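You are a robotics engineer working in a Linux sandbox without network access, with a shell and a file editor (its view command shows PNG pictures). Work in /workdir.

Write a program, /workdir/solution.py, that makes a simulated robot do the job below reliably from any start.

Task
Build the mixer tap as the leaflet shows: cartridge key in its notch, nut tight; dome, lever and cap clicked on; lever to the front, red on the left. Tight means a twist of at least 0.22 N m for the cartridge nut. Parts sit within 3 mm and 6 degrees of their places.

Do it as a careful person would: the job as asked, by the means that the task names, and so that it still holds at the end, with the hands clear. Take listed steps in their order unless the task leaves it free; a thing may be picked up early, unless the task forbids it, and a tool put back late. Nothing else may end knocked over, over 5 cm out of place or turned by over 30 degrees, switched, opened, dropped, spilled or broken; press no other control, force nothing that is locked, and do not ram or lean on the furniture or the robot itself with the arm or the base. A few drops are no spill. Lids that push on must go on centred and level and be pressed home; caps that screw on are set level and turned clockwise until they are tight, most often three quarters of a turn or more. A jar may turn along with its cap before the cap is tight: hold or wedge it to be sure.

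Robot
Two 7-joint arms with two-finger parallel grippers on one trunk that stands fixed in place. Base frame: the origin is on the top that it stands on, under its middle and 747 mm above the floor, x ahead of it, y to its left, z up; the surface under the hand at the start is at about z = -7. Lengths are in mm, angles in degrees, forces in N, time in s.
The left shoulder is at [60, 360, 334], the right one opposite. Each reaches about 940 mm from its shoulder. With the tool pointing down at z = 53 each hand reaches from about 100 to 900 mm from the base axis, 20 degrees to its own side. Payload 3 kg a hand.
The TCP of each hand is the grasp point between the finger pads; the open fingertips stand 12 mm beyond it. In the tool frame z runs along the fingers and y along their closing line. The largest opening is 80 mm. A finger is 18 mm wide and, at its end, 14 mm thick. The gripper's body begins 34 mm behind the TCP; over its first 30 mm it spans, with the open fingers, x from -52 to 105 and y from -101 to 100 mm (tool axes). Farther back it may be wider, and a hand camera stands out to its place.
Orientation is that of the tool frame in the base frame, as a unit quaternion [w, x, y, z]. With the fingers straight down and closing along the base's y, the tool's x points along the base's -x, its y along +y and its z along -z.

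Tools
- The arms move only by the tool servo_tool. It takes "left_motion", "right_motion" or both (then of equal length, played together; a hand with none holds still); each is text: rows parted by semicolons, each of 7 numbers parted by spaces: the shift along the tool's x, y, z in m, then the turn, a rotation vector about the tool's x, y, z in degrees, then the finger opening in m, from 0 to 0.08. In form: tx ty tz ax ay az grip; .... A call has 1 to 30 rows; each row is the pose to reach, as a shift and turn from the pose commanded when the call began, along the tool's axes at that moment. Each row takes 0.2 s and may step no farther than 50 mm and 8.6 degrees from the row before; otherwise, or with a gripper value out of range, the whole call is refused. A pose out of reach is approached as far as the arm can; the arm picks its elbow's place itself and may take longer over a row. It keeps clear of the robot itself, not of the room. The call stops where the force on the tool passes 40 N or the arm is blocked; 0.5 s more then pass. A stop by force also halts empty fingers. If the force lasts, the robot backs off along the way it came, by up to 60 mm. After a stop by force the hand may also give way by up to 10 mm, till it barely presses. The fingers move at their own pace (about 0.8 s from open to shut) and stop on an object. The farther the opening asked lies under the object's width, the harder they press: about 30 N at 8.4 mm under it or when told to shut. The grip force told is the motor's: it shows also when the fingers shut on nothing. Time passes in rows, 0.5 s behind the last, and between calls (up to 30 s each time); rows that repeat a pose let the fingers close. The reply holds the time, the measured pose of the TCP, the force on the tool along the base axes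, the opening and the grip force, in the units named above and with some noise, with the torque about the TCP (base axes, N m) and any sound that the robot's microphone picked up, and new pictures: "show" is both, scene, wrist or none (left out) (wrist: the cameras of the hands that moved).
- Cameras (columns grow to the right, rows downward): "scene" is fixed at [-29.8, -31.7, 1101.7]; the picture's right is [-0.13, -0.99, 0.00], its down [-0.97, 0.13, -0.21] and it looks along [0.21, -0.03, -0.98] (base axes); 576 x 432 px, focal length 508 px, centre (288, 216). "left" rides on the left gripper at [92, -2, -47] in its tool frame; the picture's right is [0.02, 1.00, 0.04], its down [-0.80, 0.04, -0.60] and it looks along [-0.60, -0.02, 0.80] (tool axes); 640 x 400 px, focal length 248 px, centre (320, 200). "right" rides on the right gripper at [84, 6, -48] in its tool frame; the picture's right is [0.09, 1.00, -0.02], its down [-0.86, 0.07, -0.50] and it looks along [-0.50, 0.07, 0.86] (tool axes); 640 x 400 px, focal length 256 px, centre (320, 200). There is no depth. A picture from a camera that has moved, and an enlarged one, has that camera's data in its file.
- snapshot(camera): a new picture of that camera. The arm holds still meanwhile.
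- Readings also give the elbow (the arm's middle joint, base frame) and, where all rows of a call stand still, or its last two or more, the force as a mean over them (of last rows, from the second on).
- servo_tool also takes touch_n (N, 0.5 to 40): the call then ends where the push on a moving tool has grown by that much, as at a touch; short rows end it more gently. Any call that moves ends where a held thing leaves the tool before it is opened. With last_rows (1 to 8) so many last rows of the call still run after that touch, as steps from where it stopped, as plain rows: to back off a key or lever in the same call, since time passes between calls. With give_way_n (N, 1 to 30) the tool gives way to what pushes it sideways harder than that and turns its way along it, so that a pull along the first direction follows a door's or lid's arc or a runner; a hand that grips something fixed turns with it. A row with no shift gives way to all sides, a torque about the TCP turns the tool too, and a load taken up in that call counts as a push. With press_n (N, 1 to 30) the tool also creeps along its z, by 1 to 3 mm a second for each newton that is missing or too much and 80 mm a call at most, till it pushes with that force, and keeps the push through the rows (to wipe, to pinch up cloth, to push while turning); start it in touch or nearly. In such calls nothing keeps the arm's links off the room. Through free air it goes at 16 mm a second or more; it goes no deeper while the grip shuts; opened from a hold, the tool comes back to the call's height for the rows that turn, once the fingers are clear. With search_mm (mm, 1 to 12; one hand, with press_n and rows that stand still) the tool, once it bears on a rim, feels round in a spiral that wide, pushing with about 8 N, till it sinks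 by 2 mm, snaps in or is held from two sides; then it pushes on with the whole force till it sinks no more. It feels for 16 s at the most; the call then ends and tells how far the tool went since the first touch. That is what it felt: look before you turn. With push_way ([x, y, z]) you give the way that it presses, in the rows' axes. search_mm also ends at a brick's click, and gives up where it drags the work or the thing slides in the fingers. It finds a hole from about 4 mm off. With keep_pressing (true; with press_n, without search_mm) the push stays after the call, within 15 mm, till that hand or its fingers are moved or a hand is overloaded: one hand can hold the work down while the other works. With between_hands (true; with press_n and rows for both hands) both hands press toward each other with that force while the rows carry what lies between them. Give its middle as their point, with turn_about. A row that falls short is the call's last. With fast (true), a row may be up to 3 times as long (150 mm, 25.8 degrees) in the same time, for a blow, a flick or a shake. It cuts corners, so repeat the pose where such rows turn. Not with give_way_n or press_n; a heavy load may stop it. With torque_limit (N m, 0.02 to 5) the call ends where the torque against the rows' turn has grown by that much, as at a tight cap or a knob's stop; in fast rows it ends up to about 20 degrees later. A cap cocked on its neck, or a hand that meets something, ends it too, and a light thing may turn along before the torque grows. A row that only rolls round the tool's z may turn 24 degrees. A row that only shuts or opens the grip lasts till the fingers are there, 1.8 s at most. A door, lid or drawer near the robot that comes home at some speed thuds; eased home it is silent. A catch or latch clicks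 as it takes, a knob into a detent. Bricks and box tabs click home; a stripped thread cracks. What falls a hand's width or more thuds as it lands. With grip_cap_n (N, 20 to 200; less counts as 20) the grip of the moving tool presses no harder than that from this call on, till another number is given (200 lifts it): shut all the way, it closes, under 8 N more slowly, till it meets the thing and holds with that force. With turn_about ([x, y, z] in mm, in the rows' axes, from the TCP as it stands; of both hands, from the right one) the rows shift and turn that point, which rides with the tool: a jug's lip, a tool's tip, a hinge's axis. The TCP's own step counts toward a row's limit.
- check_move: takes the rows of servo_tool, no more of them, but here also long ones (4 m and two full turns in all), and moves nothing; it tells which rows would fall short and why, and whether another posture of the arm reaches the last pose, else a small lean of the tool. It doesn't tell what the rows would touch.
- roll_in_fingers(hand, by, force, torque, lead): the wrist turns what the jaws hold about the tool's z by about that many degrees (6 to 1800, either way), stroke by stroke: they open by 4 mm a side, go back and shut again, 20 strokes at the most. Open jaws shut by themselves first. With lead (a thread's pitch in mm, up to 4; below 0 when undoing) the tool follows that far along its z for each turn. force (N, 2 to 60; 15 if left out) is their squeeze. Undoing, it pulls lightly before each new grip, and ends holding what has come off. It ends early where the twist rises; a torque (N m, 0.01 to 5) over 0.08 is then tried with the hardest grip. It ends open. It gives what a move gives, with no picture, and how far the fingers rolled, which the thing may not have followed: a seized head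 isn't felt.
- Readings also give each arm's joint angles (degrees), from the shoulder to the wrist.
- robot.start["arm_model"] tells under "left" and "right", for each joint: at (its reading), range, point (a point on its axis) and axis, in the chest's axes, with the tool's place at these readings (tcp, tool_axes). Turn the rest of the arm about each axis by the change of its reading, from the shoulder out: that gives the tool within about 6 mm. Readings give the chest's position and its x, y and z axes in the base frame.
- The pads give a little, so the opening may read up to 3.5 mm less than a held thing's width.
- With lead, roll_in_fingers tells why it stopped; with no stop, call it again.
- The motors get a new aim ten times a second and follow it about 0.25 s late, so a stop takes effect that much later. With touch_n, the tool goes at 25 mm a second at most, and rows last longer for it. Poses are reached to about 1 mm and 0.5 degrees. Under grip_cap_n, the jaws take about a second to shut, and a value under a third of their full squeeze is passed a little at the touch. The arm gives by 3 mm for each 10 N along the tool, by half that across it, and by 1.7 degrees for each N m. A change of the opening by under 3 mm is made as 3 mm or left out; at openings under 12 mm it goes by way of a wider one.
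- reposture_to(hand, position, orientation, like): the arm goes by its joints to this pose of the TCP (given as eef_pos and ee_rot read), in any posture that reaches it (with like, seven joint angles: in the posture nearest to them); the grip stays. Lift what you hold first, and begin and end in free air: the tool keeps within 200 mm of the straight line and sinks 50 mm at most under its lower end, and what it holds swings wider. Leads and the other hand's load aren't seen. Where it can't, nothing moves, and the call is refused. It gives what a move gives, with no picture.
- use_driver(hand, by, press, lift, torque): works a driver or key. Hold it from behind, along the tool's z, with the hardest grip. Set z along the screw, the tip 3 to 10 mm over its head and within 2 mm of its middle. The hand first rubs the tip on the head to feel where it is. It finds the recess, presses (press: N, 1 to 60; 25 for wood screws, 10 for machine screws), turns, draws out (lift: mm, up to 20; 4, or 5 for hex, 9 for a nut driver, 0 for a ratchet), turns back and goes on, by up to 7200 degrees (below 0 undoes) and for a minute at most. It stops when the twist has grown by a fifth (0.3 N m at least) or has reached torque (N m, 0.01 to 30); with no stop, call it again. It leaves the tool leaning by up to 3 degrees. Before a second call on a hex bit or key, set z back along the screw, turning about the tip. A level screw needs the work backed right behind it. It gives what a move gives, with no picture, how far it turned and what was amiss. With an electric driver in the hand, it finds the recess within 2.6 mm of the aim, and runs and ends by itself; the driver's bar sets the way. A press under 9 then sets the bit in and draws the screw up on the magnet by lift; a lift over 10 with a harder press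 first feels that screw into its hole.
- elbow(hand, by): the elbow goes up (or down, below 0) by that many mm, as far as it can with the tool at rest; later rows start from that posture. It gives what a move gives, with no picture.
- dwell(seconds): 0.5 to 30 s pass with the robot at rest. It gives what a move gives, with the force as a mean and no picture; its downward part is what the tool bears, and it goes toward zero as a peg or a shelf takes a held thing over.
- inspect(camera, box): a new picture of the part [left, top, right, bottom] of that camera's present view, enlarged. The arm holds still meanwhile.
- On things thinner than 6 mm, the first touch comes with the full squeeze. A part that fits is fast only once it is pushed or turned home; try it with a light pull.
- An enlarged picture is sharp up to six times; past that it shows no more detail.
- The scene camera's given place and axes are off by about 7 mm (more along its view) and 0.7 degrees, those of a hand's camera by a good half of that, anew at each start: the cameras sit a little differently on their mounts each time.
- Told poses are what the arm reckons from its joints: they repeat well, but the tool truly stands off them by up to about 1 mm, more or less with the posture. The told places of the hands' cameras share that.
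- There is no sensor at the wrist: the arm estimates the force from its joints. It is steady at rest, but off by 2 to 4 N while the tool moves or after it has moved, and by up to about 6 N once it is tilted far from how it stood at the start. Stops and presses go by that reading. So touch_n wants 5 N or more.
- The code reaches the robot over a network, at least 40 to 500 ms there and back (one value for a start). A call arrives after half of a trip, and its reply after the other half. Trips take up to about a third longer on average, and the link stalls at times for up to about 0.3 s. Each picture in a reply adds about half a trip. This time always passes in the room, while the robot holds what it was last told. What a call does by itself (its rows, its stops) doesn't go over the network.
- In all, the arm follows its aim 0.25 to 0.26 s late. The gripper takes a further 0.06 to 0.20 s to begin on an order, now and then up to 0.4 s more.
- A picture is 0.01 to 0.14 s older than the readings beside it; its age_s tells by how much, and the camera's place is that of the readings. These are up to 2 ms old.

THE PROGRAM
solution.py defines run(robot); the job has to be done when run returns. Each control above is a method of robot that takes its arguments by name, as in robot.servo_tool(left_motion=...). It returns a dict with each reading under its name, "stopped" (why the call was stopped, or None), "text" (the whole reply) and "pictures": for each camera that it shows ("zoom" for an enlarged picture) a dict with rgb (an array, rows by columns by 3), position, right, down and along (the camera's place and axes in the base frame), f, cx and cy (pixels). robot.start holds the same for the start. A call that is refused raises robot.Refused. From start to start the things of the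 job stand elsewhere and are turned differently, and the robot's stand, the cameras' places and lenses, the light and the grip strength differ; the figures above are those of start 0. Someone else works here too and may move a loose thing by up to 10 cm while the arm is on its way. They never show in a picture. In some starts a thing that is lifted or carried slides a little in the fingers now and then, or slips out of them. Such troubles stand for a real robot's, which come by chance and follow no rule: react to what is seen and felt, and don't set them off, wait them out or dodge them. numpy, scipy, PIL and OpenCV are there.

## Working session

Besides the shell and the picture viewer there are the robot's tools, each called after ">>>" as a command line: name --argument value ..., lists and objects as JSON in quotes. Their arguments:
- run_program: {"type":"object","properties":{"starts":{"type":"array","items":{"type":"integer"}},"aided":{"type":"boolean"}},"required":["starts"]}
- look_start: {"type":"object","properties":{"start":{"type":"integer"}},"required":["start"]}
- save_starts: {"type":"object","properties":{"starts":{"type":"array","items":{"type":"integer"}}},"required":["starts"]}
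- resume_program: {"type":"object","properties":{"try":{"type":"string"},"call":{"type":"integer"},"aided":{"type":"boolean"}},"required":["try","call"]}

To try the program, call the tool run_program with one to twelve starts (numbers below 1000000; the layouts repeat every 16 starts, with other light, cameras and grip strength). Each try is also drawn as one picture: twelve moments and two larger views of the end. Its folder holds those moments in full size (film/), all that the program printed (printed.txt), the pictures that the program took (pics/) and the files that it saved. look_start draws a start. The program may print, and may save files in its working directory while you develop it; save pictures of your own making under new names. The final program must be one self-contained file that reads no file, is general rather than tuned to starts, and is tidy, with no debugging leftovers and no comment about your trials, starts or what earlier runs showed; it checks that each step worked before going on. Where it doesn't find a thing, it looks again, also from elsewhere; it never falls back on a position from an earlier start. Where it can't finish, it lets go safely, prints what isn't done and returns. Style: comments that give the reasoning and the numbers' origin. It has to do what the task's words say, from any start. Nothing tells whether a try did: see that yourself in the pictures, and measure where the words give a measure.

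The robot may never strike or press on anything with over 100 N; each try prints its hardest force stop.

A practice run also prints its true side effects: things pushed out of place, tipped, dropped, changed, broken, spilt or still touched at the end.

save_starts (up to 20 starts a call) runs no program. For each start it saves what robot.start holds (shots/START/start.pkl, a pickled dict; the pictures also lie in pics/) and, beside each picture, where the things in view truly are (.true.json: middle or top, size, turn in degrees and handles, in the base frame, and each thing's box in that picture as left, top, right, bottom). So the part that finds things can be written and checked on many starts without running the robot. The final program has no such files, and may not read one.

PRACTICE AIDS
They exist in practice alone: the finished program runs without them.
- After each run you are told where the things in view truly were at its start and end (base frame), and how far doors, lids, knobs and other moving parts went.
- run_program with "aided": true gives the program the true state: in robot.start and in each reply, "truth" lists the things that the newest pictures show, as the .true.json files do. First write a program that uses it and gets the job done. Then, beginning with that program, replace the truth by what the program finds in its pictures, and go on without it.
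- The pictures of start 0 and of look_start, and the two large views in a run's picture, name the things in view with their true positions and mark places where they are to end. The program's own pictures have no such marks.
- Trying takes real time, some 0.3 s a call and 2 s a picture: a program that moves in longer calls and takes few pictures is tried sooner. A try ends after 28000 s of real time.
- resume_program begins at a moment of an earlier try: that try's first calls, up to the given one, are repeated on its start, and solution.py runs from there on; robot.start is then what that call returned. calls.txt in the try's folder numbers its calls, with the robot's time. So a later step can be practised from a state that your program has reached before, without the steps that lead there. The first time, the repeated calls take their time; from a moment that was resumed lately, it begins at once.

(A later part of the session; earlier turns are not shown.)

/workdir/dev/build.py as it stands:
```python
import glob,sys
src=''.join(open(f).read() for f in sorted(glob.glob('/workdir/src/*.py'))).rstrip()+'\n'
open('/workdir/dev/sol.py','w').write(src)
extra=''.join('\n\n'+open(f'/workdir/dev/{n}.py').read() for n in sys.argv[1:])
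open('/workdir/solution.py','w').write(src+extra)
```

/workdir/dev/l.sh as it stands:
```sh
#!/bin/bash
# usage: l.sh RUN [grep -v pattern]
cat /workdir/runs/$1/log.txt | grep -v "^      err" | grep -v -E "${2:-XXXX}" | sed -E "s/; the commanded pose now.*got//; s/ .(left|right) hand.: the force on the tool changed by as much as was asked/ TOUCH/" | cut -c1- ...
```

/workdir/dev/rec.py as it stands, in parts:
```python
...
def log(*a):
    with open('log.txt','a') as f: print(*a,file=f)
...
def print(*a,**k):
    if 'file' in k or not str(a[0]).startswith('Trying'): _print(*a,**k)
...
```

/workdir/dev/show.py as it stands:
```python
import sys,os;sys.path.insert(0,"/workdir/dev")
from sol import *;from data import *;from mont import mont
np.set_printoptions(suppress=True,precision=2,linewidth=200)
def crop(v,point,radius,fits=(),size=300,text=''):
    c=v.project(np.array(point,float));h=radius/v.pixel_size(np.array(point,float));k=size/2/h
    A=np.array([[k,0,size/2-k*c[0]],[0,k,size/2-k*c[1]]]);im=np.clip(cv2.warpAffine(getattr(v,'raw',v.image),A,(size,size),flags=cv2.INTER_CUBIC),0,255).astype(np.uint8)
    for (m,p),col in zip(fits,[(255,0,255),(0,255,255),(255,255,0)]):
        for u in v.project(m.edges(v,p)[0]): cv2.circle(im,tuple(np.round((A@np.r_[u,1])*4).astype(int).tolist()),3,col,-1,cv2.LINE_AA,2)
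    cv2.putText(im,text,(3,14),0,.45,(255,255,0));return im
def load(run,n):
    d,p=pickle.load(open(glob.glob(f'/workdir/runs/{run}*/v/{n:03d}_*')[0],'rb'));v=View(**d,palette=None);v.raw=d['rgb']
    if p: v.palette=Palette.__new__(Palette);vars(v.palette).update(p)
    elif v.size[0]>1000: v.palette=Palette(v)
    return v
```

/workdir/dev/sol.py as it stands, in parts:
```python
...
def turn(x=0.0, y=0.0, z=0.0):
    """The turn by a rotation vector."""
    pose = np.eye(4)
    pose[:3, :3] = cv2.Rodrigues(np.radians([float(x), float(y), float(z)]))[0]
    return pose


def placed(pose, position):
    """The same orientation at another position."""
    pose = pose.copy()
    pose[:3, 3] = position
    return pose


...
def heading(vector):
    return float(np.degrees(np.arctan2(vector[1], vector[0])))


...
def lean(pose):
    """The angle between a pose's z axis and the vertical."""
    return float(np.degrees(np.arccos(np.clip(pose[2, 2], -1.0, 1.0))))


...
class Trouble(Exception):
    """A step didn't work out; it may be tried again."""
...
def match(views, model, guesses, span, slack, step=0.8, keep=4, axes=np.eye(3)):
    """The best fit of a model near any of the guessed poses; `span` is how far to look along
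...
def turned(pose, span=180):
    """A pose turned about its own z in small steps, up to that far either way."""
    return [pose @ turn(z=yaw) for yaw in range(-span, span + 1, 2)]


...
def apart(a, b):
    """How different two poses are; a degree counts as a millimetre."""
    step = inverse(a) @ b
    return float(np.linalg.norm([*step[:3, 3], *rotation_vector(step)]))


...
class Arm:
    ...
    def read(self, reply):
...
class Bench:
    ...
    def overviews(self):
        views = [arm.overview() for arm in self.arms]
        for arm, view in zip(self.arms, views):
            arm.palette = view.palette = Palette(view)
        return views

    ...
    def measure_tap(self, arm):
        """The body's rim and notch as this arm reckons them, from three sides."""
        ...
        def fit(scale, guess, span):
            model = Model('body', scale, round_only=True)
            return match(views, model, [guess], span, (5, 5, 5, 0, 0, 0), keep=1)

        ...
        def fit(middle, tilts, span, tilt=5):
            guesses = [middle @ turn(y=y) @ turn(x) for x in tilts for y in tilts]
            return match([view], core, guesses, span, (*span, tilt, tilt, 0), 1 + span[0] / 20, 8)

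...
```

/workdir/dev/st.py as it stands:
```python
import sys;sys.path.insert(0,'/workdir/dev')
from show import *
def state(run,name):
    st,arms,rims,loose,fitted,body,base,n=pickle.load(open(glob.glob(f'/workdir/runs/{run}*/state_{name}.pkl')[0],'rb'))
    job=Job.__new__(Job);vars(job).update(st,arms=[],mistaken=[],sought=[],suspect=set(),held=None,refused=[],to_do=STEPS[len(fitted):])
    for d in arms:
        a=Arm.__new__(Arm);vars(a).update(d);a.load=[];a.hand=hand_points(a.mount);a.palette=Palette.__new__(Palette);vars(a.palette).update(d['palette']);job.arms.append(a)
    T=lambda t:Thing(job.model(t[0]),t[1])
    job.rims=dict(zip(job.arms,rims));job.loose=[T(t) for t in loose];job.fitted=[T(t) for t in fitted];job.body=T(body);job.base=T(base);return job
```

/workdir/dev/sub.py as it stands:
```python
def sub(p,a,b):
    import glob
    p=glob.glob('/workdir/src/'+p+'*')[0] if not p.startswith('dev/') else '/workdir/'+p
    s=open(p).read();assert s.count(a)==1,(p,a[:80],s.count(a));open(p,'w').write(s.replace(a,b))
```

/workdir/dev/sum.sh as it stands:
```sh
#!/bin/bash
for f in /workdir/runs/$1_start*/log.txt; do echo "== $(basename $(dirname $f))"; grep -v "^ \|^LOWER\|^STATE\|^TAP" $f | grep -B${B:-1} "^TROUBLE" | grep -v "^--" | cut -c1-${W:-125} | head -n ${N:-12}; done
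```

>>> run_program --starts '[21,28]' --aided true

```text
start 21: the program ran to its end; ended at 1448 s after 944 calls; force stops 0; side effects: none; picture: runs/058_start21/film.png
truly, at the start (base frame, mm): glide ring middle [249.0, 262.0, 13.0], turned 73.0 degrees; swivel spout middle [369.0, 203.0, 21.0], turned 127.0 degrees; glide ring middle [242.0, 192.0, 13.0], turned 82.0 degrees; mixer cartridge middle [524.0, -239.0, 25.0], turned 79.0 degrees; heat stop ring middle [237.0, 117.0, 14.0], turned 86.0 degrees; cartridge nut middle [216.0, -193.0, 2.0], turned 78.0 degrees; dome cover middle [257.0, -375.0, 7.0], turned 96.0 degrees; mixer lever middle [441.0, -6.0, 10.0], turned -81.0 degrees; red and blue index cap middle [482.0, -129.0, -1.0], turned 64.0 degrees; leaflet middle [617.0, 25.0, 126.0], turned -83.0 degrees; pipe clips carton middle [731.0, -581.0, 28.0], turned -38.0 degrees; tap grease carton middle [595.0, 450.0, 13.0], turned -90.0 degrees
truly, at the end (base frame, mm): glide ring middle [367.0, -103.0, 75.0], turned 36.0 degrees; swivel spout middle [314.0, -110.0, 65.0], turned -81.0 degrees; glide ring middle [366.0, -103.0, 33.0], turned 47.0 degrees; dome cover middle [366.0, -103.0, 92.0], turned 109.0 degrees; mixer lever middle [335.0, -108.0, 124.0], turned -80.0 degrees; red and blue index cap middle [367.0, -102.0, 135.0], turned -82.0 degrees
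made 180
built

start 28: the program ran to its end; ended at 1382 s after 697 calls; force stops 0; side effects: none; picture: runs/058_start28/film.png
truly, at the start (base frame, mm): glide ring middle [115.0, 211.0, 16.0], turned -103.0 degrees; swivel spout middle [418.0, 136.0, 17.0], turned 33.0 degrees; glide ring middle [109.0, 140.0, 16.0], turned -85.0 degrees; mixer cartridge middle [286.0, -213.0, 25.0], turned -70.0 degrees; heat stop ring middle [99.0, 72.0, 17.0], turned -95.0 degrees; cartridge nut middle [442.0, -260.0, 4.0], turned -63.0 degrees; dome cover middle [132.0, -229.0, 8.0], turned -61.0 degrees; mixer lever middle [190.0, -55.0, 11.0], turned 84.0 degrees; red and blue index cap middle [263.0, -173.0, 1.0], turned 65.0 degrees; leaflet middle [610.0, 64.0, 128.0], turned -86.0 degrees; pipe clips carton middle [683.0, -500.0, 28.0], turned -29.0 degrees
truly, at the end (base frame, mm): glide ring middle [322.0, 22.0, 73.0], turned -128.0 degrees; swivel spout middle [272.0, 15.0, 64.0], turned -82.0 degrees; glide ring middle [322.0, 21.0, 33.0], turned -107.0 degrees; mixer cartridge middle [324.0, 21.0, 87.0], turned -85.0 degrees; heat stop ring middle [322.0, 22.0, 97.0], turned -117.0 degrees; dome cover middle [322.0, 22.0, 89.0], turned -74.0 degrees; mixer lever middle [292.0, 17.0, 120.0], turned -81.0 degrees; red and blue index cap middle [322.0, 21.0, 130.0], turned -82.0 degrees
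made 180
built
```

```bash
cd /workdir && cat > dev/t_back.py <<'EOF'
import glob,re,collections
R=collections.defaultdict(list)
for f in sorted(glob.glob('/workdir/runs/0[3-9]*/log.txt')):
    run=f.split('/')[-2]
    if int(run[:3])<39: continue
    m=re.findall(r'TAP .*\|y(\S+) l.*back (\S+)',open(f).read())
    if len(m)>=2: R[int(run.split('start')[1])%16].append('%s/%s%s'%(m[-1][1],m[-1][0],'*'+run if abs(float(m[-1][1])-float(m[-1][0]))>2 else ''))
for k in sorted(R): print(k,*R[k])
EOF
python3 dev/t_back.py
```

```text
0 -1.7/0.3 -2.4/0.9*040_start128 0.4/0.7 -2.0/0.7*043_start160
1 11.0/12.5 11.3/12.9 12.4/11.1 12.4/12.0
2 3.4/2.8 2.0/3.1
3 8.0/8.3 8.3/8.8 8.3/8.0 8.1/8.3
4 8.2/9.0 9.5/9.2 10.8/9.4 9.3/9.1 9.4/9.0
5 9.5/9.7 9.2/8.8 9.3/9.6 9.3/9.2 9.3/9.0 9.2/9.0
6 -7.0/-6.0 -5.7/-5.6 -7.2/-5.7
7 -0.2/-0.4 0.5/-0.5 -0.2/-0.3 -0.1/-0.5
8 6.8/7.2 7.1/6.7
9 -7.2/-7.1 -7.3/-7.1 -7.1/-7.4 -7.2/-6.9
10 -14.7/-14.9 -14.8/-15.3 -14.7/-15.3
11 -11.7/-12.7 -11.7/-11.6 -11.6/-11.8 -11.8/-11.0
12 2.9/3.6 8.0/5.2*057_start28 8.0/5.3*058_start28
13 -1.9/-2.0 -1.9/-1.9 -2.0/-2.2
14 5.2/5.8
15 11.2/11.9 11.2/11.3
```

```bash
cd /workdir && sed -n '/^def agreement/,$p' src/3_vision.py; grep -n "def turned" -A4 src/*.py
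```

```text
def agreement(view, points, tangents, shifts, tolerance):
    """For each shift of some edges, the share of them that runs along edges of the picture."""
    if not len(points):
        return np.zeros(len(shifts))
    blur = np.clip(tolerance / view.pixel_size(points[0]), 0.7, 11)
    seen = sample(view.grain(1.4 ** round(np.log(blur) / np.log(1.4))),
                  view.project(points + shifts[:, None]))
    agree = np.einsum('ijk,jk->ij', seen, doubled(view.trace(points, tangents)[1]))
    return np.minimum(agree, 1.0).sum(axis=1) / max(len(points), 20)


def match(views, model, guesses, span, slack, step=0.8, keep=4, axes=np.eye(3)):
    """The best fit of a model near any of the guessed poses; `span` is how far to look along
    the axes. Returns what `refine` returns."""
    grids = [np.arange(-(s // step), s // step + 1) * step for s in span]
    shifts = np.stack(np.meshgrid(*grids), -1).reshape(-1, 3) @ axes.T
    scores = np.array([sum(agreement(view, *(part[::2] for part in model.edges(view, guess)),
                                     shifts, step / 2) for view in views) for guess in guesses])
    fits = []
    for _ in range(keep):
        i, j = np.unravel_index(scores.argmax(), scores.shape)
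        start = placed(guesses[i], guesses[i][:3, 3] + shifts[j])
        fits.append(refine(views, model, start, slack, anchor=guesses[i], axes=axes))
        scores[i, np.linalg.norm(shifts - shifts[j], axis=1) < 2.5] = -np.inf
    return max(fits, key=lambda fit: fit[1])


def turned(pose, span=180):
    """A pose turned about its own z in small steps, up to that far either way."""
    return [pose @ turn(z=yaw) for yaw in range(-span, span + 1, 2)]


def best_turn(views, model, guesses):
    """The guess at which a part's one-sided feature fits best, and how well, from 0 to 1."""
    def merit(pose):
        rates = []
        for view in views:
            colour = model.colour_fit(view, pose, model.shape.marks)
            points, tangents = model.straight_edges(view, pose)
            points = model.world(pose, points)
            seen = model.visible(view, pose, points)
            edges = agreement(view, points[seen], tangents[seen] @ pose[:3, :3].T,
                              np.zeros((1, 3)), 0.02 * model.reach)[0]
            if colour is not None or seen.any():
                rates.append(edges if colour is None else (colour + edges) / 2)
        return np.mean(rates) if rates else 0.0
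    return max(((pose, merit(pose)) for pose in guesses), key=lambda fit: fit[1])


src/3_vision.py:363:def turned(pose, span=180):
src/3_vision.py-364-    """A pose turned about its own z in small steps, up to that far either way."""
src/3_vision.py-365-    return [pose @ turn(z=yaw) for yaw in range(-span, span + 1, 2)]
src/3_vision.py-366-
src/3_vision.py-367-
```

```bash
cd /workdir && cat > dev/t_back2.py <<'EOF'
from st import *
import re,collections
from multiprocessing import Pool
def one(run):
    cv2.setNumThreads(1)
    k='0' if os.path.exists(f'/workdir/runs/{run}/state_0.pkl') else 'p'
    try: job=state(run,k)
    except Exception: return None
    ns=[int(os.path.basename(f)[:3]) for f in sorted(glob.glob(f'/workdir/runs/{run}/v/*overviews.pkl'))[:2]]
    V=[load(run,n) for n in ns];out=[]
    for v in V:
        g=[job.base.pose@turn(z=y) for y in np.arange(-5,5.1,.5)]
        p,s=match([v],job.base.model,g,(5,5,3),(3,3,3,0,0,2),keep=6);out.append((heading(p[:3,0]),s))
    return run,heading(job.base.pose[:3,0]),heading(job.body.pose[:3,0]),out
if __name__=='__main__':
    runs=[os.path.basename(d) for d in sorted(glob.glob('/workdir/runs/0[3-9]*')) if int(os.path.basename(d)[:3])>=39 and int(d.split('start')[1])%16 in(0,1,2,4,6,12,11)]
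    R=[r for r in Pool(2).imap(one,runs) if r]
    for run,b,n,o in sorted(R,key=lambda r:int(r[0].split('start')[1])%16): print(int(run.split('start')[1])%16,run,'%.1f notch %.1f'%(b,n),*['%.1f (%.2f)'%x for x in o])
EOF
time dev/py dev/t_back2.py
```

```text
0 039_start112 -1.7 notch 0.3 0.8 (0.93) 0.6 (0.95)
0 040_start128 -2.4 notch 0.9 0.5 (0.92) 0.6 (0.96)
0 041_start144 0.4 notch 0.7 0.6 (0.92) 0.5 (0.96)
0 043_start160 -2.0 notch 0.7 0.8 (0.92) 0.7 (0.94)
1 039_start113 11.0 notch 12.5 12.7 (0.98) 12.7 (1.00)
1 043_start161 11.3 notch 12.9 12.9 (0.97) 12.6 (1.00)
1 055_start17 12.4 notch 11.1 12.9 (0.96) 12.8 (1.00)
1 057_start17 12.4 notch 12.0 13.0 (0.97) 12.8 (1.00)
2 040_start130 3.4 notch 2.8 3.1 (0.98) 3.0 (1.00)
2 043_start162 2.0 notch 3.1 3.0 (0.99) 2.9 (1.00)
4 039_start116 8.2 notch 9.0 9.1 (0.88) 9.0 (0.94)
4 043_start164 10.8 notch 9.4 9.2 (1.00) 9.1 (0.90)
4 044_start20 9.3 notch 9.1 9.4 (0.98) 9.2 (0.86)
4 054_start20 9.4 notch 9.0 9.4 (0.96) 9.2 (0.90)
6 040_start134 -7.0 notch -6.0 -5.4 (1.00) -5.6 (0.98)
6 043_start166 -5.7 notch -5.6 -5.4 (1.00) -5.6 (0.99)
6 055_start22 -7.2 notch -5.7 -5.5 (1.00) -5.7 (0.99)
11 039_start11 11.0 notch 12.5 12.7 (0.98) 12.7 (1.00)
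11 040_start139 -11.7 notch -11.6 -11.6 (1.00) -11.7 (0.98)
11 041_start155 -11.6 notch -11.8 -11.5 (1.00) -11.7 (0.98)
11 043_start171 -11.8 notch -11.0 -11.6 (1.00) -11.7 (0.96)
12 056_start172 2.9 notch 3.6 5.6 (0.99) 5.5 (1.00)
12 057_start28 8.0 notch 5.2 5.4 (0.99) 5.3 (1.00)
12 058_start28 8.0 notch 5.3 5.4 (0.99) 5.3 (1.00)
real	0m5.411s
user	0m8.666s
sys	0m0.718s
```

```bash
cd /workdir && cat > /tmp/e.py <<'EOF'
from sub import sub
sub('6',"""    def locate(self, view, thing):
""","""    def measure_front(self, views):
        \"\"\"The long edges of the base tell to a fifth of a degree how the tap is turned. The notch
        is only good for two degrees, so where it is about square to them, they stand in for it.\"\"\"
        guesses = [self.base.pose @ turn(z=yaw) for yaw in np.linspace(-7, 7, 29)]
        fits = [match([view], self.base.model, guesses, (5, 5, 3), (3, 3, 3, 0, 0, 2), keep=6)
                for view in views]
        pose, share = max(fits, key=lambda fit: fit[1])
        if share < 0.6:
            raise Trouble("the tap's base does not show clearly")
        self.base.pose = placed(pose, self.base.pose[:3, 3])
        square = placed(pose, self.body.pose[:3, 3])
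        if apart(square, self.body.pose) < 5:
            self.body.pose = square

    def locate(self, view, thing):
""")
sub('7',"""            self.measure_tap(arm)
""","""            self.measure_tap(arm)
        self.measure_front(views)
""")
EOF
dev/py /tmp/e.py && python3 dev/build.py rec guard && cat > dev/t_back3.py <<'EOF'
from st import *
import collections
from multiprocessing import Pool
def one(run):
    cv2.setNumThreads(1)
    k='0' if os.path.exists(f'/workdir/runs/{run}/state_0.pkl') else 'p'
    try: job=state(run,k)
    except Exception: return None
    ns=[int(os.path.basename(f)[:3]) for f in sorted(glob.glob(f'/workdir/runs/{run}/v/*overviews.pkl'))[:2]]
    try: job.measure_front([load(run,n) for n in ns])
    except Trouble: return run,'T'
    return run,'%.1f'%heading(job.base.pose[:3,0])+('' if apart(placed(job.base.pose,0),placed(job.body.pose,0))<.01 and lean(job.body.pose)<.05 else '!')
if __name__=='__main__':
    runs=[os.path.basename(d) for d in sorted(glob.glob('/workdir/runs/0[3-9]*')) if int(os.path.basename(d)[:3])>=40]
    R=collections.defaultdict(list)
    for r in Pool(2).imap(one,runs):
        if r: R[int(r[0].split('start')[1])%16].append(r[1])
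    for k in sorted(R): print(k,*R[k])
EOF
dev/py dev/t_back3.py
```

```text
0 0.6 0.5 0.7
1 12.6 12.8 12.8
2 3.0 2.9
3 8.2 8.2 8.2 8.0
4 9.2 9.4 9.4
5 9.4 9.4 9.2 9.1 9.1
6 -5.4 -5.4 -5.5
7 -0.2 -0.2 -0.3 -0.2
8 6.8 6.8
9 -6.8 -7.1 -7.1
10 -14.8 -15.0 -14.9
11 -11.6 -11.5 -11.6
12 5.5 5.3 5.3
13 -1.7 -2.0
14 5.4
15 11.1 11.2
```

```bash
cd /workdir && python3 dev/build.py rec guard && python3 -c "import ast;ast.parse(open('solution.py').read());print('ok')" && grep -c "measure_front" solution.py && rm -rf bak/src_059 && cp -r src bak/src_059 && ls runs | tail -3
```

```text
ok
2
057_start28
058_start21
058_start28
```

>>> run_program --starts '[174,175,176,177,178,179,180,181,182,183,184,185]'

```text
start 174: the program ran to its end; ended at 2234 s after 1466 calls; force stops 0; side effects: none; picture: runs/059_start174/film.png
truly, at the start (base frame, mm): glide ring middle [247.0, 326.0, 18.0], turned 119.0 degrees; swivel spout middle [405.0, 203.0, 22.0], turned 19.0 degrees; glide ring middle [253.0, 259.0, 19.0], turned -88.0 degrees; mixer cartridge middle [157.0, -159.0, 30.0], turned -28.0 degrees; heat stop ring middle [255.0, 196.0, 20.0], turned 0.0 degrees; cartridge nut middle [244.0, 40.0, 7.0], turned 9.0 degrees; dome cover middle [366.0, -323.0, 11.0], turned 79.0 degrees; mixer lever middle [441.0, -130.0, 14.0], turned 152.0 degrees; red and blue index cap middle [281.0, -281.0, 4.0], turned -91.0 degrees; tap grease carton middle [628.0, 506.0, 17.0], turned -79.0 degrees; leaflet middle [615.0, 7.0, 130.0], turned -77.0 degrees; pipe clips carton middle [703.0, -409.0, 34.0], turned -21.0 degrees
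truly, at the end (base frame, mm): glide ring middle [365.0, 7.0, 80.0], turned 153.0 degrees; swivel spout middle [311.0, 3.0, 70.0], turned -85.0 degrees; glide ring middle [365.0, 7.0, 38.0], turned -113.0 degrees; mixer cartridge middle [367.0, 7.0, 95.0], turned -85.0 degrees; heat stop ring middle [366.0, 7.0, 105.0], turned -12.0 degrees; cartridge nut middle [365.0, 7.0, 92.0], turned 147.0 degrees; dome cover middle [365.0, 7.0, 98.0], turned 96.0 degrees; mixer lever middle [333.0, 4.0, 129.0], turned -85.0 degrees; red and blue index cap middle [365.0, 7.0, 141.0], turned -85.0 degrees
The tap is built.

start 175: the program ran to its end; ended at 1135 s after 995 calls; force stops 0; side effects: none; picture: runs/059_start175/film.png
truly, at the start (base frame, mm): glide ring middle [226.0, 396.0, 19.0], turned -83.0 degrees; swivel spout middle [12.0, 168.0, 20.0], turned -95.0 degrees; glide ring middle [240.0, 322.0, 19.0], turned 93.0 degrees; mixer cartridge middle [243.0, -86.0, 29.0], turned -166.0 degrees; heat stop ring middle [253.0, 255.0, 20.0], turned -155.0 degrees; cartridge nut middle [49.0, -140.0, 6.0], turned 115.0 degrees; dome cover middle [106.0, 11.0, 11.0], turned 63.0 degrees; mixer lever middle [335.0, 146.0, 13.0], turned 154.0 degrees; red and blue index cap middle [177.0, -198.0, 3.0], turned -65.0 degrees; leaflet middle [536.0, 149.0, 129.0], turned -75.0 degrees; tap parts board middle [283.0, 333.0, 14.0], turned -79.0 degrees; tap grease carton middle [507.0, 704.0, 17.0], turned -73.0 degrees
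truly, at the end (base frame, mm): glide ring middle [246.0, 77.0, 78.0], turned -93.0 degrees; swivel spout middle [194.0, 67.0, 69.0], turned -79.0 degrees; glide ring middle [246.0, 78.0, 37.0], turned 88.0 degrees; mixer cartridge middle [247.0, 79.0, 93.0], turned -79.0 degrees; heat stop ring middle [246.0, 79.0, 103.0], turned -158.0 degrees; cartridge nut middle [246.0, 78.0, 90.0], turned -106.0 degrees; dome cover middle [246.0, 78.0, 96.0], turned 108.0 degrees; mixer lever middle [214.0, 74.0, 127.0], turned -83.0 degrees; red and blue index cap middle [246.0, 78.0, 138.0], turned -79.0 degrees
The tap is built.

start 176: the program ran to its end; ended at 1098 s after 758 calls; force stops 0; side effects: none; picture: runs/059_start176/film.png
truly, at the start (base frame, mm): glide ring middle [143.0, 162.0, 14.0], turned 75.0 degrees; swivel spout middle [254.0, -89.0, 15.0], turned 94.0 degrees; glide ring middle [133.0, 87.0, 14.0], turned 57.0 degrees; mixer cartridge middle [397.0, -410.0, 23.0], turned 81.0 degrees; heat stop ring middle [122.0, 15.0, 15.0], turned 27.0 degrees; cartridge nut middle [88.0, -243.0, 1.0], turned 18.0 degrees; dome cover middle [400.0, -118.0, 6.0], turned -6.0 degrees; red and blue index cap middle [223.0, -201.0, -1.0], turned 89.0 degrees; leaflet middle [543.0, -262.0, 125.0], turned -90.0 degrees; tap grease carton middle [610.0, 271.0, 12.0], turned -104.0 degrees; pipe clips carton middle [583.0, -650.0, 26.0], turned -92.0 degrees
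truly, at the end (base frame, mm): glide ring middle [283.0, -182.0, 70.0], turned 45.0 degrees; swivel spout middle [233.0, -183.0, 62.0], turned -90.0 degrees; glide ring middle [283.0, -182.0, 31.0], turned 43.0 degrees; dome cover middle [283.0, -182.0, 87.0], turned -12.0 degrees; mixer lever middle [253.0, -182.0, 117.0], turned -90.0 degrees; red and blue index cap middle [283.0, -182.0, 128.0], turned -88.0 degrees
The tap is built.

start 177: the program ran to its end; ended at 1322 s after 805 calls; force stops 0; side effects: none; picture: runs/059_start177/film.png
truly, at the start (base frame, mm): glide ring middle [209.0, 197.0, 17.0], turned 118.0 degrees; swivel spout middle [233.0, -141.0, 19.0], turned 42.0 degrees; glide ring middle [257.0, 147.0, 17.0], turned 146.0 degrees; mixer cartridge middle [477.0, -407.0, 27.0], turned -20.0 degrees; heat stop ring middle [308.0, 96.0, 18.0], turned 13.0 degrees; cartridge nut middle [381.0, -442.0, 5.0], turned -75.0 degrees; dome cover middle [440.0, -151.0, 10.0], turned -160.0 degrees; mixer lever middle [475.0, -337.0, 13.0], turned -122.0 degrees; red and blue index cap middle [291.0, -222.0, 3.0], turned 74.0 degrees; tap grease carton middle [553.0, 464.0, 16.0], turned -68.0 degrees; leaflet middle [642.0, -59.0, 129.0], turned -77.0 degrees; pipe clips carton middle [732.0, -575.0, 47.0], turned -162.0 degrees
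truly, at the end (base frame, mm): glide ring middle [350.0, -121.0, 76.0], turned 87.0 degrees; swivel spout middle [301.0, -133.0, 66.0], turned -77.0 degrees; glide ring middle [351.0, -121.0, 35.0], turned 113.0 degrees; dome cover middle [350.0, -121.0, 92.0], turned -150.0 degrees; mixer lever middle [321.0, -129.0, 123.0], turned -75.0 degrees; red and blue index cap middle [351.0, -120.0, 134.0], turned -76.0 degrees
The tap is built.

start 178: the program ran to its end; ended at 944 s after 653 calls; force stops 0; side effects: none; picture: runs/059_start178/film.png
truly, at the start (base frame, mm): glide ring middle [144.0, 197.0, 12.0], turned 117.0 degrees; swivel spout middle [380.0, 102.0, 14.0], turned 28.0 degrees; glide ring middle [168.0, 128.0, 12.0], turned 119.0 degrees; mixer cartridge middle [198.0, -442.0, 22.0], turned 63.0 degrees; heat stop ring middle [190.0, 58.0, 13.0], turned 44.0 degrees; cartridge nut middle [269.0, -197.0, 0.0], turned -160.0 degrees; dome cover middle [443.0, -161.0, 5.0], turned 159.0 degrees; mixer lever middle [387.0, -352.0, 8.0], turned 52.0 degrees; leaflet middle [624.0, 17.0, 124.0], turned -83.0 degrees
truly, at the end (base frame, mm): glide ring middle [335.0, -50.0, 71.0], turned 74.0 degrees; swivel spout middle [283.0, -52.0, 61.0], turned -88.0 degrees; glide ring middle [335.0, -50.0, 30.0], turned 93.0 degrees; mixer cartridge middle [336.0, -49.0, 85.0], turned -87.0 degrees; heat stop ring middle [335.0, -49.0, 95.0], turned 17.0 degrees; cartridge nut middle [335.0, -50.0, 82.0], turned -102.0 degrees; dome cover middle [335.0, -50.0, 87.0], turned 175.0 degrees; mixer lever middle [303.0, -51.0, 118.0], turned -87.0 degrees; red and blue index cap middle [335.0, -49.0, 129.0], turned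 -87.0 degrees
The tap is built.

start 179: the program ran to its end; ended at 987 s after 559 calls; force stops 0; side effects: none; picture: runs/059_start179/film.png
truly, at the start (base frame, mm): glide ring middle [110.0, 145.0, 18.0], turned -100.0 degrees; swivel spout middle [100.0, -92.0, 21.0], turned 95.0 degrees; glide ring middle [120.0, 79.0, 18.0], turned 116.0 degrees; mixer cartridge middle [460.0, -168.0, 30.0], turned -54.0 degrees; heat stop ring middle [129.0, 15.0, 19.0], turned -119.0 degrees; cartridge nut middle [443.0, -284.0, 7.0], turned 60.0 degrees; dome cover middle [108.0, -209.0, 12.0], turned -155.0 degrees; mixer lever middle [299.0, -371.0, 15.0], turned -78.0 degrees; red and blue index cap middle [386.0, -356.0, 5.0], turned -128.0 degrees; leaflet middle [608.0, -85.0, 131.0], turned -81.0 degrees
truly, at the end (base frame, mm): glide ring middle [336.0, -150.0, 80.0], turned -150.0 degrees; swivel spout middle [283.0, -158.0, 71.0], turned -82.0 degrees; glide ring middle [336.0, -151.0, 39.0], turned 62.0 degrees; mixer cartridge middle [338.0, -150.0, 95.0], turned -85.0 degrees; heat stop ring middle [336.0, -151.0, 106.0], turned -110.0 degrees; dome cover middle [336.0, -150.0, 98.0], turned -133.0 degrees; mixer lever middle [304.0, -154.0, 130.0], turned -82.0 degrees; red and blue index cap middle [336.0, -150.0, 141.0], turned -82.0 degrees
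The tap is built.

start 180: the program ran to its end; ended at 1021 s after 657 calls; force stops 0; side effects: none; picture: runs/059_start180/film.png
truly, at the start (base frame, mm): glide ring middle [254.0, 324.0, 19.0], turned 95.0 degrees; swivel spout middle [189.0, 147.0, 22.0], turned 10.0 degrees; glide ring middle [264.0, 256.0, 19.0], turned 96.0 degrees; mixer cartridge middle [208.0, -196.0, 30.0], turned 70.0 degrees; heat stop ring middle [275.0, 192.0, 20.0], turned 99.0 degrees; cartridge nut middle [273.0, -11.0, 8.0], turned -143.0 degrees; dome cover middle [382.0, -224.0, 13.0], turned -60.0 degrees; mixer lever middle [323.0, -89.0, 16.0], turned -7.0 degrees; red and blue index cap middle [250.0, 54.0, 6.0], turned -109.0 degrees; leaflet middle [636.0, 32.0, 132.0], turned -68.0 degrees; tap grease carton middle [571.0, 615.0, 20.0], turned -129.0 degrees; pipe clips carton middle [743.0, -315.0, 34.0], turned -93.0 degrees; tap parts board middle [312.0, 265.0, 15.0], turned -81.0 degrees
truly, at the end (base frame, mm): glide ring middle [361.0, 56.0, 78.0], turned 104.0 degrees; swivel spout middle [311.0, 48.0, 69.0], turned -81.0 degrees; glide ring middle [361.0, 56.0, 38.0], turned 76.0 degrees; mixer cartridge middle [363.0, 56.0, 92.0], turned -81.0 degrees; heat stop ring middle [361.0, 56.0, 102.0], turned 79.0 degrees; cartridge nut middle [361.0, 56.0, 90.0], turned 1.0 degrees; dome cover middle [361.0, 56.0, 95.0], turned -29.0 degrees; mixer lever middle [331.0, 51.0, 125.0], turned -81.0 degrees; red and blue index cap middle [361.0, 56.0, 136.0], turned -80.0 degrees
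The tap is built.

start 181: the program ran to its end; ended at 1344 s after 797 calls; force stops 0; side effects: none; picture: runs/059_start181/film.png
truly, at the start (base frame, mm): glide ring middle [249.0, 262.0, 13.0], turned 73.0 degrees; swivel spout middle [369.0, 203.0, 21.0], turned 127.0 degrees; glide ring middle [242.0, 192.0, 13.0], turned 82.0 degrees; mixer cartridge middle [524.0, -239.0, 25.0], turned 79.0 degrees; heat stop ring middle [237.0, 117.0, 14.0], turned 86.0 degrees; cartridge nut middle [216.0, -193.0, 2.0], turned 78.0 degrees; dome cover middle [257.0, -375.0, 7.0], turned 96.0 degrees; mixer lever middle [441.0, -6.0, 10.0], turned -81.0 degrees; red and blue index cap middle [482.0, -129.0, -1.0], turned 64.0 degrees; leaflet middle [617.0, 25.0, 126.0], turned -83.0 degrees; tap grease carton middle [595.0, 450.0, 13.0], turned -90.0 degrees
truly, at the end (base frame, mm): glide ring middle [366.0, -103.0, 75.0], turned 37.0 degrees; swivel spout middle [314.0, -111.0, 65.0], turned -81.0 degrees; glide ring middle [366.0, -103.0, 33.0], turned 46.0 degrees; mixer cartridge middle [368.0, -102.0, 89.0], turned -81.0 degrees; heat stop ring middle [366.0, -103.0, 100.0], turned 43.0 degrees; cartridge nut middle [366.0, -103.0, 87.0], turned -151.0 degrees; dome cover middle [366.0, -103.0, 92.0], turned 119.0 degrees; mixer lever middle [335.0, -108.0, 124.0], turned -81.0 degrees; red and blue index cap middle [367.0, -102.0, 135.0], turned -80.0 degrees
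The tap is built.

start 182: the program ran to its end; ended at 1240 s after 634 calls; force stops 0; side effects: none; picture: runs/059_start182/film.png
truly, at the start (base frame, mm): glide ring middle [348.0, 361.0, 20.0], turned 101.0 degrees; swivel spout middle [239.0, 124.0, 20.0], turned 86.0 degrees; glide ring middle [351.0, 294.0, 20.0], turned 92.0 degrees; mixer cartridge middle [197.0, 40.0, 28.0], turned -177.0 degrees; heat stop ring middle [352.0, 228.0, 21.0], turned 40.0 degrees; cartridge nut middle [236.0, 4.0, 6.0], turned -56.0 degrees; dome cover middle [146.0, -37.0, 11.0], turned 85.0 degrees; mixer lever middle [285.0, -236.0, 14.0], turned 18.0 degrees; red and blue index cap middle [268.0, -334.0, 4.0], turned -133.0 degrees; leaflet middle [549.0, -107.0, 130.0], turned -101.0 degrees; tap parts board middle [393.0, 295.0, 15.0], turned -89.0 degrees
truly, at the end (base frame, mm): glide ring middle [336.0, 16.0, 76.0], turned 81.0 degrees; swivel spout middle [285.0, 21.0, 67.0], turned -96.0 degrees; glide ring middle [337.0, 16.0, 37.0], turned 85.0 degrees; mixer cartridge middle [338.0, 16.0, 91.0], turned -96.0 degrees; heat stop ring middle [336.0, 16.0, 100.0], turned 49.0 degrees; cartridge nut middle [336.0, 16.0, 88.0], turned 127.0 degrees; dome cover middle [336.0, 16.0, 93.0], turned 63.0 degrees; mixer lever middle [306.0, 20.0, 124.0], turned -97.0 degrees; red and blue index cap middle [337.0, 16.0, 135.0], turned -95.0 degrees
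The tap is built.

start 183: the program ran to its end; ended at 1010 s after 695 calls; force stops 0; side effects: none; picture: runs/059_start183/film.png
truly, at the start (base frame, mm): glide ring middle [257.0, 355.0, 16.0], turned -76.0 degrees; swivel spout middle [442.0, 228.0, 18.0], turned -23.0 degrees; glide ring middle [273.0, 284.0, 16.0], turned -84.0 degrees; mixer cartridge middle [116.0, 13.0, 26.0], turned -77.0 degrees; heat stop ring middle [292.0, 216.0, 17.0], turned -76.0 degrees; cartridge nut middle [428.0, -11.0, 3.0], turned 63.0 degrees; dome cover middle [370.0, -434.0, 8.0], turned -116.0 degrees; mixer lever middle [187.0, -68.0, 11.0], turned 165.0 degrees; red and blue index cap middle [222.0, -253.0, 1.0], turned -120.0 degrees; leaflet middle [622.0, -27.0, 127.0], turned -89.0 degrees; tap grease carton middle [707.0, 555.0, 13.0], turned -136.0 degrees; tap parts board middle [320.0, 297.0, 11.0], turned -76.0 degrees; pipe clips carton middle [702.0, -518.0, 29.0], turned -88.0 degrees
truly, at the end (base frame, mm): glide ring middle [339.0, 26.0, 76.0], turned -75.0 degrees; swivel spout middle [285.0, 27.0, 67.0], turned -90.0 degrees; glide ring middle [339.0, 26.0, 35.0], turned -102.0 degrees; mixer cartridge middle [340.0, 27.0, 91.0], turned -94.0 degrees; heat stop ring middle [339.0, 27.0, 101.0], turned -92.0 degrees; cartridge nut middle [339.0, 26.0, 89.0], turned -115.0 degrees; dome cover middle [339.0, 26.0, 94.0], turned -50.0 degrees; mixer lever middle [306.0, 28.0, 126.0], turned -92.0 degrees; red and blue index cap middle [339.0, 27.0, 137.0], turned -90.0 degrees
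The tap is built.

start 184: the program ran to its end; ended at 967 s after 482 calls; force stops 0; side effects: none; picture: runs/059_start184/film.png
truly, at the start (base frame, mm): glide ring middle [277.0, 305.0, 11.0], turned -110.0 degrees; swivel spout middle [415.0, 115.0, 13.0], turned 163.0 degrees; glide ring middle [265.0, 234.0, 11.0], turned 87.0 degrees; mixer cartridge middle [351.0, -321.0, 21.0], turned 169.0 degrees; heat stop ring middle [253.0, 166.0, 12.0], turned -78.0 degrees; cartridge nut middle [309.0, -192.0, -1.0], turned 68.0 degrees; dome cover middle [164.0, -44.0, 4.0], turned -72.0 degrees; mixer lever middle [174.0, 41.0, 6.0], turned -83.0 degrees; leaflet middle [602.0, 80.0, 123.0], turned -79.0 degrees; tap grease carton middle [623.0, 437.0, 11.0], turned -86.0 degrees; pipe clips carton middle [662.0, -443.0, 25.0], turned -107.0 degrees
truly, at the end (base frame, mm): glide ring middle [330.0, -40.0, 70.0], turned -134.0 degrees; swivel spout middle [279.0, -46.0, 61.0], turned -83.0 degrees; glide ring middle [330.0, -40.0, 30.0], turned 64.0 degrees; mixer cartridge middle [332.0, -39.0, 85.0], turned -84.0 degrees; heat stop ring middle [331.0, -40.0, 95.0], turned -101.0 degrees; cartridge nut middle [330.0, -40.0, 82.0], turned 147.0 degrees; dome cover middle [330.0, -40.0, 87.0], turned -102.0 degrees; mixer lever middle [299.0, -43.0, 118.0], turned -83.0 degrees; red and blue index cap middle [330.0, -39.0, 130.0], turned -83.0 degrees
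The tap is built.

start 185: the program ran to its end; ended at 1259 s after 767 calls; force stops 0; side effects: none; picture: runs/059_start185/film.png
truly, at the start (base frame, mm): glide ring middle [311.0, 337.0, 17.0], turned -74.0 degrees; swivel spout middle [405.0, 185.0, 24.0], turned -34.0 degrees; glide ring middle [311.0, 271.0, 17.0], turned -110.0 degrees; mixer cartridge middle [235.0, 119.0, 28.0], turned 119.0 degrees; heat stop ring middle [311.0, 208.0, 18.0], turned -77.0 degrees; cartridge nut middle [339.0, -212.0, 5.0], turned 29.0 degrees; dome cover middle [150.0, 51.0, 10.0], turned 44.0 degrees; mixer lever middle [256.0, -197.0, 13.0], turned -167.0 degrees; red and blue index cap middle [157.0, -239.0, 3.0], turned 32.0 degrees; leaflet middle [602.0, -3.0, 129.0], turned -97.0 degrees; tap grease carton middle [697.0, 441.0, 15.0], turned -161.0 degrees; tap parts board middle [355.0, 271.0, 12.0], turned -90.0 degrees
truly, at the end (base frame, mm): swivel spout middle [271.0, 29.0, 68.0], turned -97.0 degrees; dome cover middle [323.0, 22.0, 94.0], turned 21.0 degrees; mixer lever middle [291.0, 26.0, 125.0], turned -96.0 degrees; red and blue index cap middle [323.0, 22.0, 137.0], turned -96.0 degrees
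The tap is built.
```

```bash
cd /workdir; N=14 dev/sum.sh 059; echo; for f in runs/04[013]_*/log.txt runs/05[689]_*/log.txt; do grep "^GAUGE lever" $f | sed -E 's/.* y(-?[0-9.]+) .*/\1/' | tr '\n' '>' ; echo -n "  "; done; echo; W=170 dev/l.sh 059_start175 "^ #|   view|FIND" | tail -22
```

```text
== 059_start174
HOLD spout v21 [-3.4 -0.4 -8.3] [ 0.1 21.2  0.5] 0.63 w 50.4
TROUBLE the left hand was held up (stopped in row 3 (left hand): the force on the tool changed by as much as was asked)
HOLD spout v29 [-271.5  173.6  212.8] [-11.3   7.4  -1.2] 0.92 w 0.0
TROUBLE the spout slipped
LYING spout [32, 33] [212. -98.] 0:0.15 0:0.06 90:0.10 90:0.10 -90:0.07 -90:0.06 180:0.09 180:0.04
TROUBLE no hand gets at the spout
LOCATE spout v36 [371.3 14.2 73.3|y-175.9 l17.5] -> [371.3 14.2 73.3|y-175.9 l17.5] 0.4 LOST
TROUBLE the spout is not where it was seen
PLAN right 0 [490.0 -402.6 28.7|y-87.4 l13.3] rel [0.0 0.0 -9.9|y0.0 l0.0] 
TROUBLE the right hand was held up (stopped in row 3 (right hand): the held thing left the tool)
PLAN right 116 [332.2 -461.4 20.3|y25.1 l6.7] rel [79.8 -1.1 3.0|y-10.9 l85.9] ASIDE
TROUBLE the right hand was held up (stopped in row 4 (right hand): the held thing left the tool)
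JIGGLE spout 2.0 H 36.8 [-0.24  0.38]
TROUBLE the spout does not go on
== 059_start175
== 059_start176
LOCATE lever v43 [235.9 -545.6 22.2|y-103.1 l0.0] -> [235.9 -545.6 22.2|y-103.1 l0.0] 0.02 LOST
TROUBLE the lever is not where it was seen
== 059_start177
PLAN right 14 [476.8 -407.9 43.6|y-2.2 l0.1] rel [0.0 0.0 13.4|y-72.4 l0.0] 
TROUBLE the right hand was held up (stopped in row 5 (right hand): the held thing left the tool)
PLAN right 45 [469.6 -431.6 44.6|y-122.2 l10.1] rel [0.0 0.0 14.5|y165.2 l10.0] 
TROUBLE the right hand was held up (stopped in row 5 (right hand): the held thing left the tool)
LOCATE cartridge v34 [467.8 -430.5 32.1|y58.2 l0.0] -> [467.8 -430.5 32.1|y58.2 l0.0] 0.15 LOST
TROUBLE the cartridge is not where it was seen
PLAN right 10 [424.3 -390.3 43.3|y177.8 l0.2] rel [0.0 0.0 13.4|y119.4 l0.0] 
TROUBLE the right hand was held up (stopped in row 6 (right hand): the held thing left the tool)
GAUGE dome v53 [-0.1 -0.1  0.6] l0.1 y0.0 0.84
TROUBLE no hand gets at the lever
PLAN left 0 [290.7 -319.8 14.5|y-152.2 l0.2] rel [0.0 0.0 4.9|y-82.0 l0.0] 
TROUBLE the left hand was held up (stopped in row 3 (left hand): the held thing left the tool)
== 059_start178
== 059_start179
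LOCATE cartridge v25 [461.7 -167.8 32.3|y35.9 l0.0] -> [461.7 -167.8 32.3|y35.9 l0.0] 0.04 LOST
TROUBLE the cartridge is not where it was seen
== 059_start180
== 059_start181
== 059_start182
== 059_start183
LOCATE cartridge v24 [114.6 12.6 28.2|y13.1 l0.0] -> [114.6 12.6 28.2|y13.1 l0.0] 0.12 LOST
TROUBLE the cartridge is not where it was seen
== 059_start184
== 059_start185
PLAN right 28 [235.9 118.9 46.7|y67.9 l20.1] rel [0.0 0.0 15.1|y-140.7 l20.0] 
TROUBLE the right hand was held up (stopped in row 5 (right hand): the held thing left the tool)
PLAN left 0 [262.2 -228.7 15.2|y127.9 l0.3] rel [0.0 0.0 -9.3|y24.2 l0.0] 
TROUBLE the left hand was held up (stopped in row 11 (left hand): the held thing left the tool)
PLAN left 12 [329.5 -360.1 15.6|y-97.1 l0.3] rel [0.0 0.0 4.8|y82.6 l0.0] 
TROUBLE the red and blue cap is not between the fingers

0.8>1.9>  0.7>-0.2>  -1.9>0.2>  0.1>-1.4>  -0.4>-0.4>  2.3>1.9>  0.2>1.2>  -3.9>-4.1>  -0.4>0.2>  -1.0>-0.1>  -3.0>-3.6>  0.3>-0.3>  0.4>0.3>  4.1>-0.1>    0.3>0.3>  -0.4>-0.5>  -2.0>0.2>  0.1>-1.2>  -0.2>0.3>  0.5>-0.3>  -1.5>-0.4>  0.2>0.4>  -2.0>-1.8>  2.7>2.1>    -0.4>-0.3>  -1.1>-0.5>  0.1>-0.0>  -0.0>-0.1>  -2.1>-1.4>  -4.0>-2.6>  -1.7>0.8>  2.3>1.6>  -0.0>0.6>  -1.7>-1.6>  0.1>-1.3>  1.4>-1.6>  -2.3>-2.1>  -1.9>-1.2>  -1.8>-1.2>  -0.4>0.2>  
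PRESS True
GAUGE dome v41 [-0. -0.  1.] l0.3 y-0.0 0.93
STATE 7 call 886
LOCATE lever v42 [319.7 115.2 26.5|y62.5 l0.0] -> [320.2 117.9 24.2|y64.9 l0.8] 0.7 True
PLAN right 45 [320.1 117.8 14.6|y-153.6 l0.8] rel [0.0 0.0 -9.6|y141.5 l0.0] 
HOLD lever v43 [ 0.6 -0.5 -0.1] [ 0.3  0.9 -2.1] 0.73 w 44.4
JIGGLE lever 0.8 H 58.6 [-0.17  0.47]
LOWER lever True [-0.4  0.3 -3.5] H 52.4 
LOWER lever True [-0.3  0.3  0.4] H 47.8 
GAUGE lever v44 [-0.2  0.3  2. ] l0.1 y-4.0 0.71
PRESS True
GAUGE lever v45 [-0.5  0.4  0.8] l0.2 y-2.6 0.75
STATE 8 call 932
LOCATE cap v46 [178.8 -198.6 11.7|y112.6 l0.0] -> [176.7 -198.5 10.6|y114.6 l0.3] 0.85 True
PLAN left 4 [176.7 -198.5 15.2|y-153.6 l0.3] rel [0.0 0.0 4.6|y91.8 l0.0] 
HOLD cap v47 [0.6 0.3 0.6] [0. 1. 0.] 0.8 w 15.9
JIGGLE cap 0.8 H 57.9 [ 0.63 -0.09]
LOWER cap True [ 0.9 -0.1 -0.4] H 55.2 
LOWER cap True [ 0.9 -0.1 -0.4] H 55.2 
GAUGE cap v48 [0.4 0.1 1.5] l1.2 y-0.5 0.77
PRESS True
GAUGE cap v49 [0.4 0.2 0.4] l1.0 y-0.5 0.72
```

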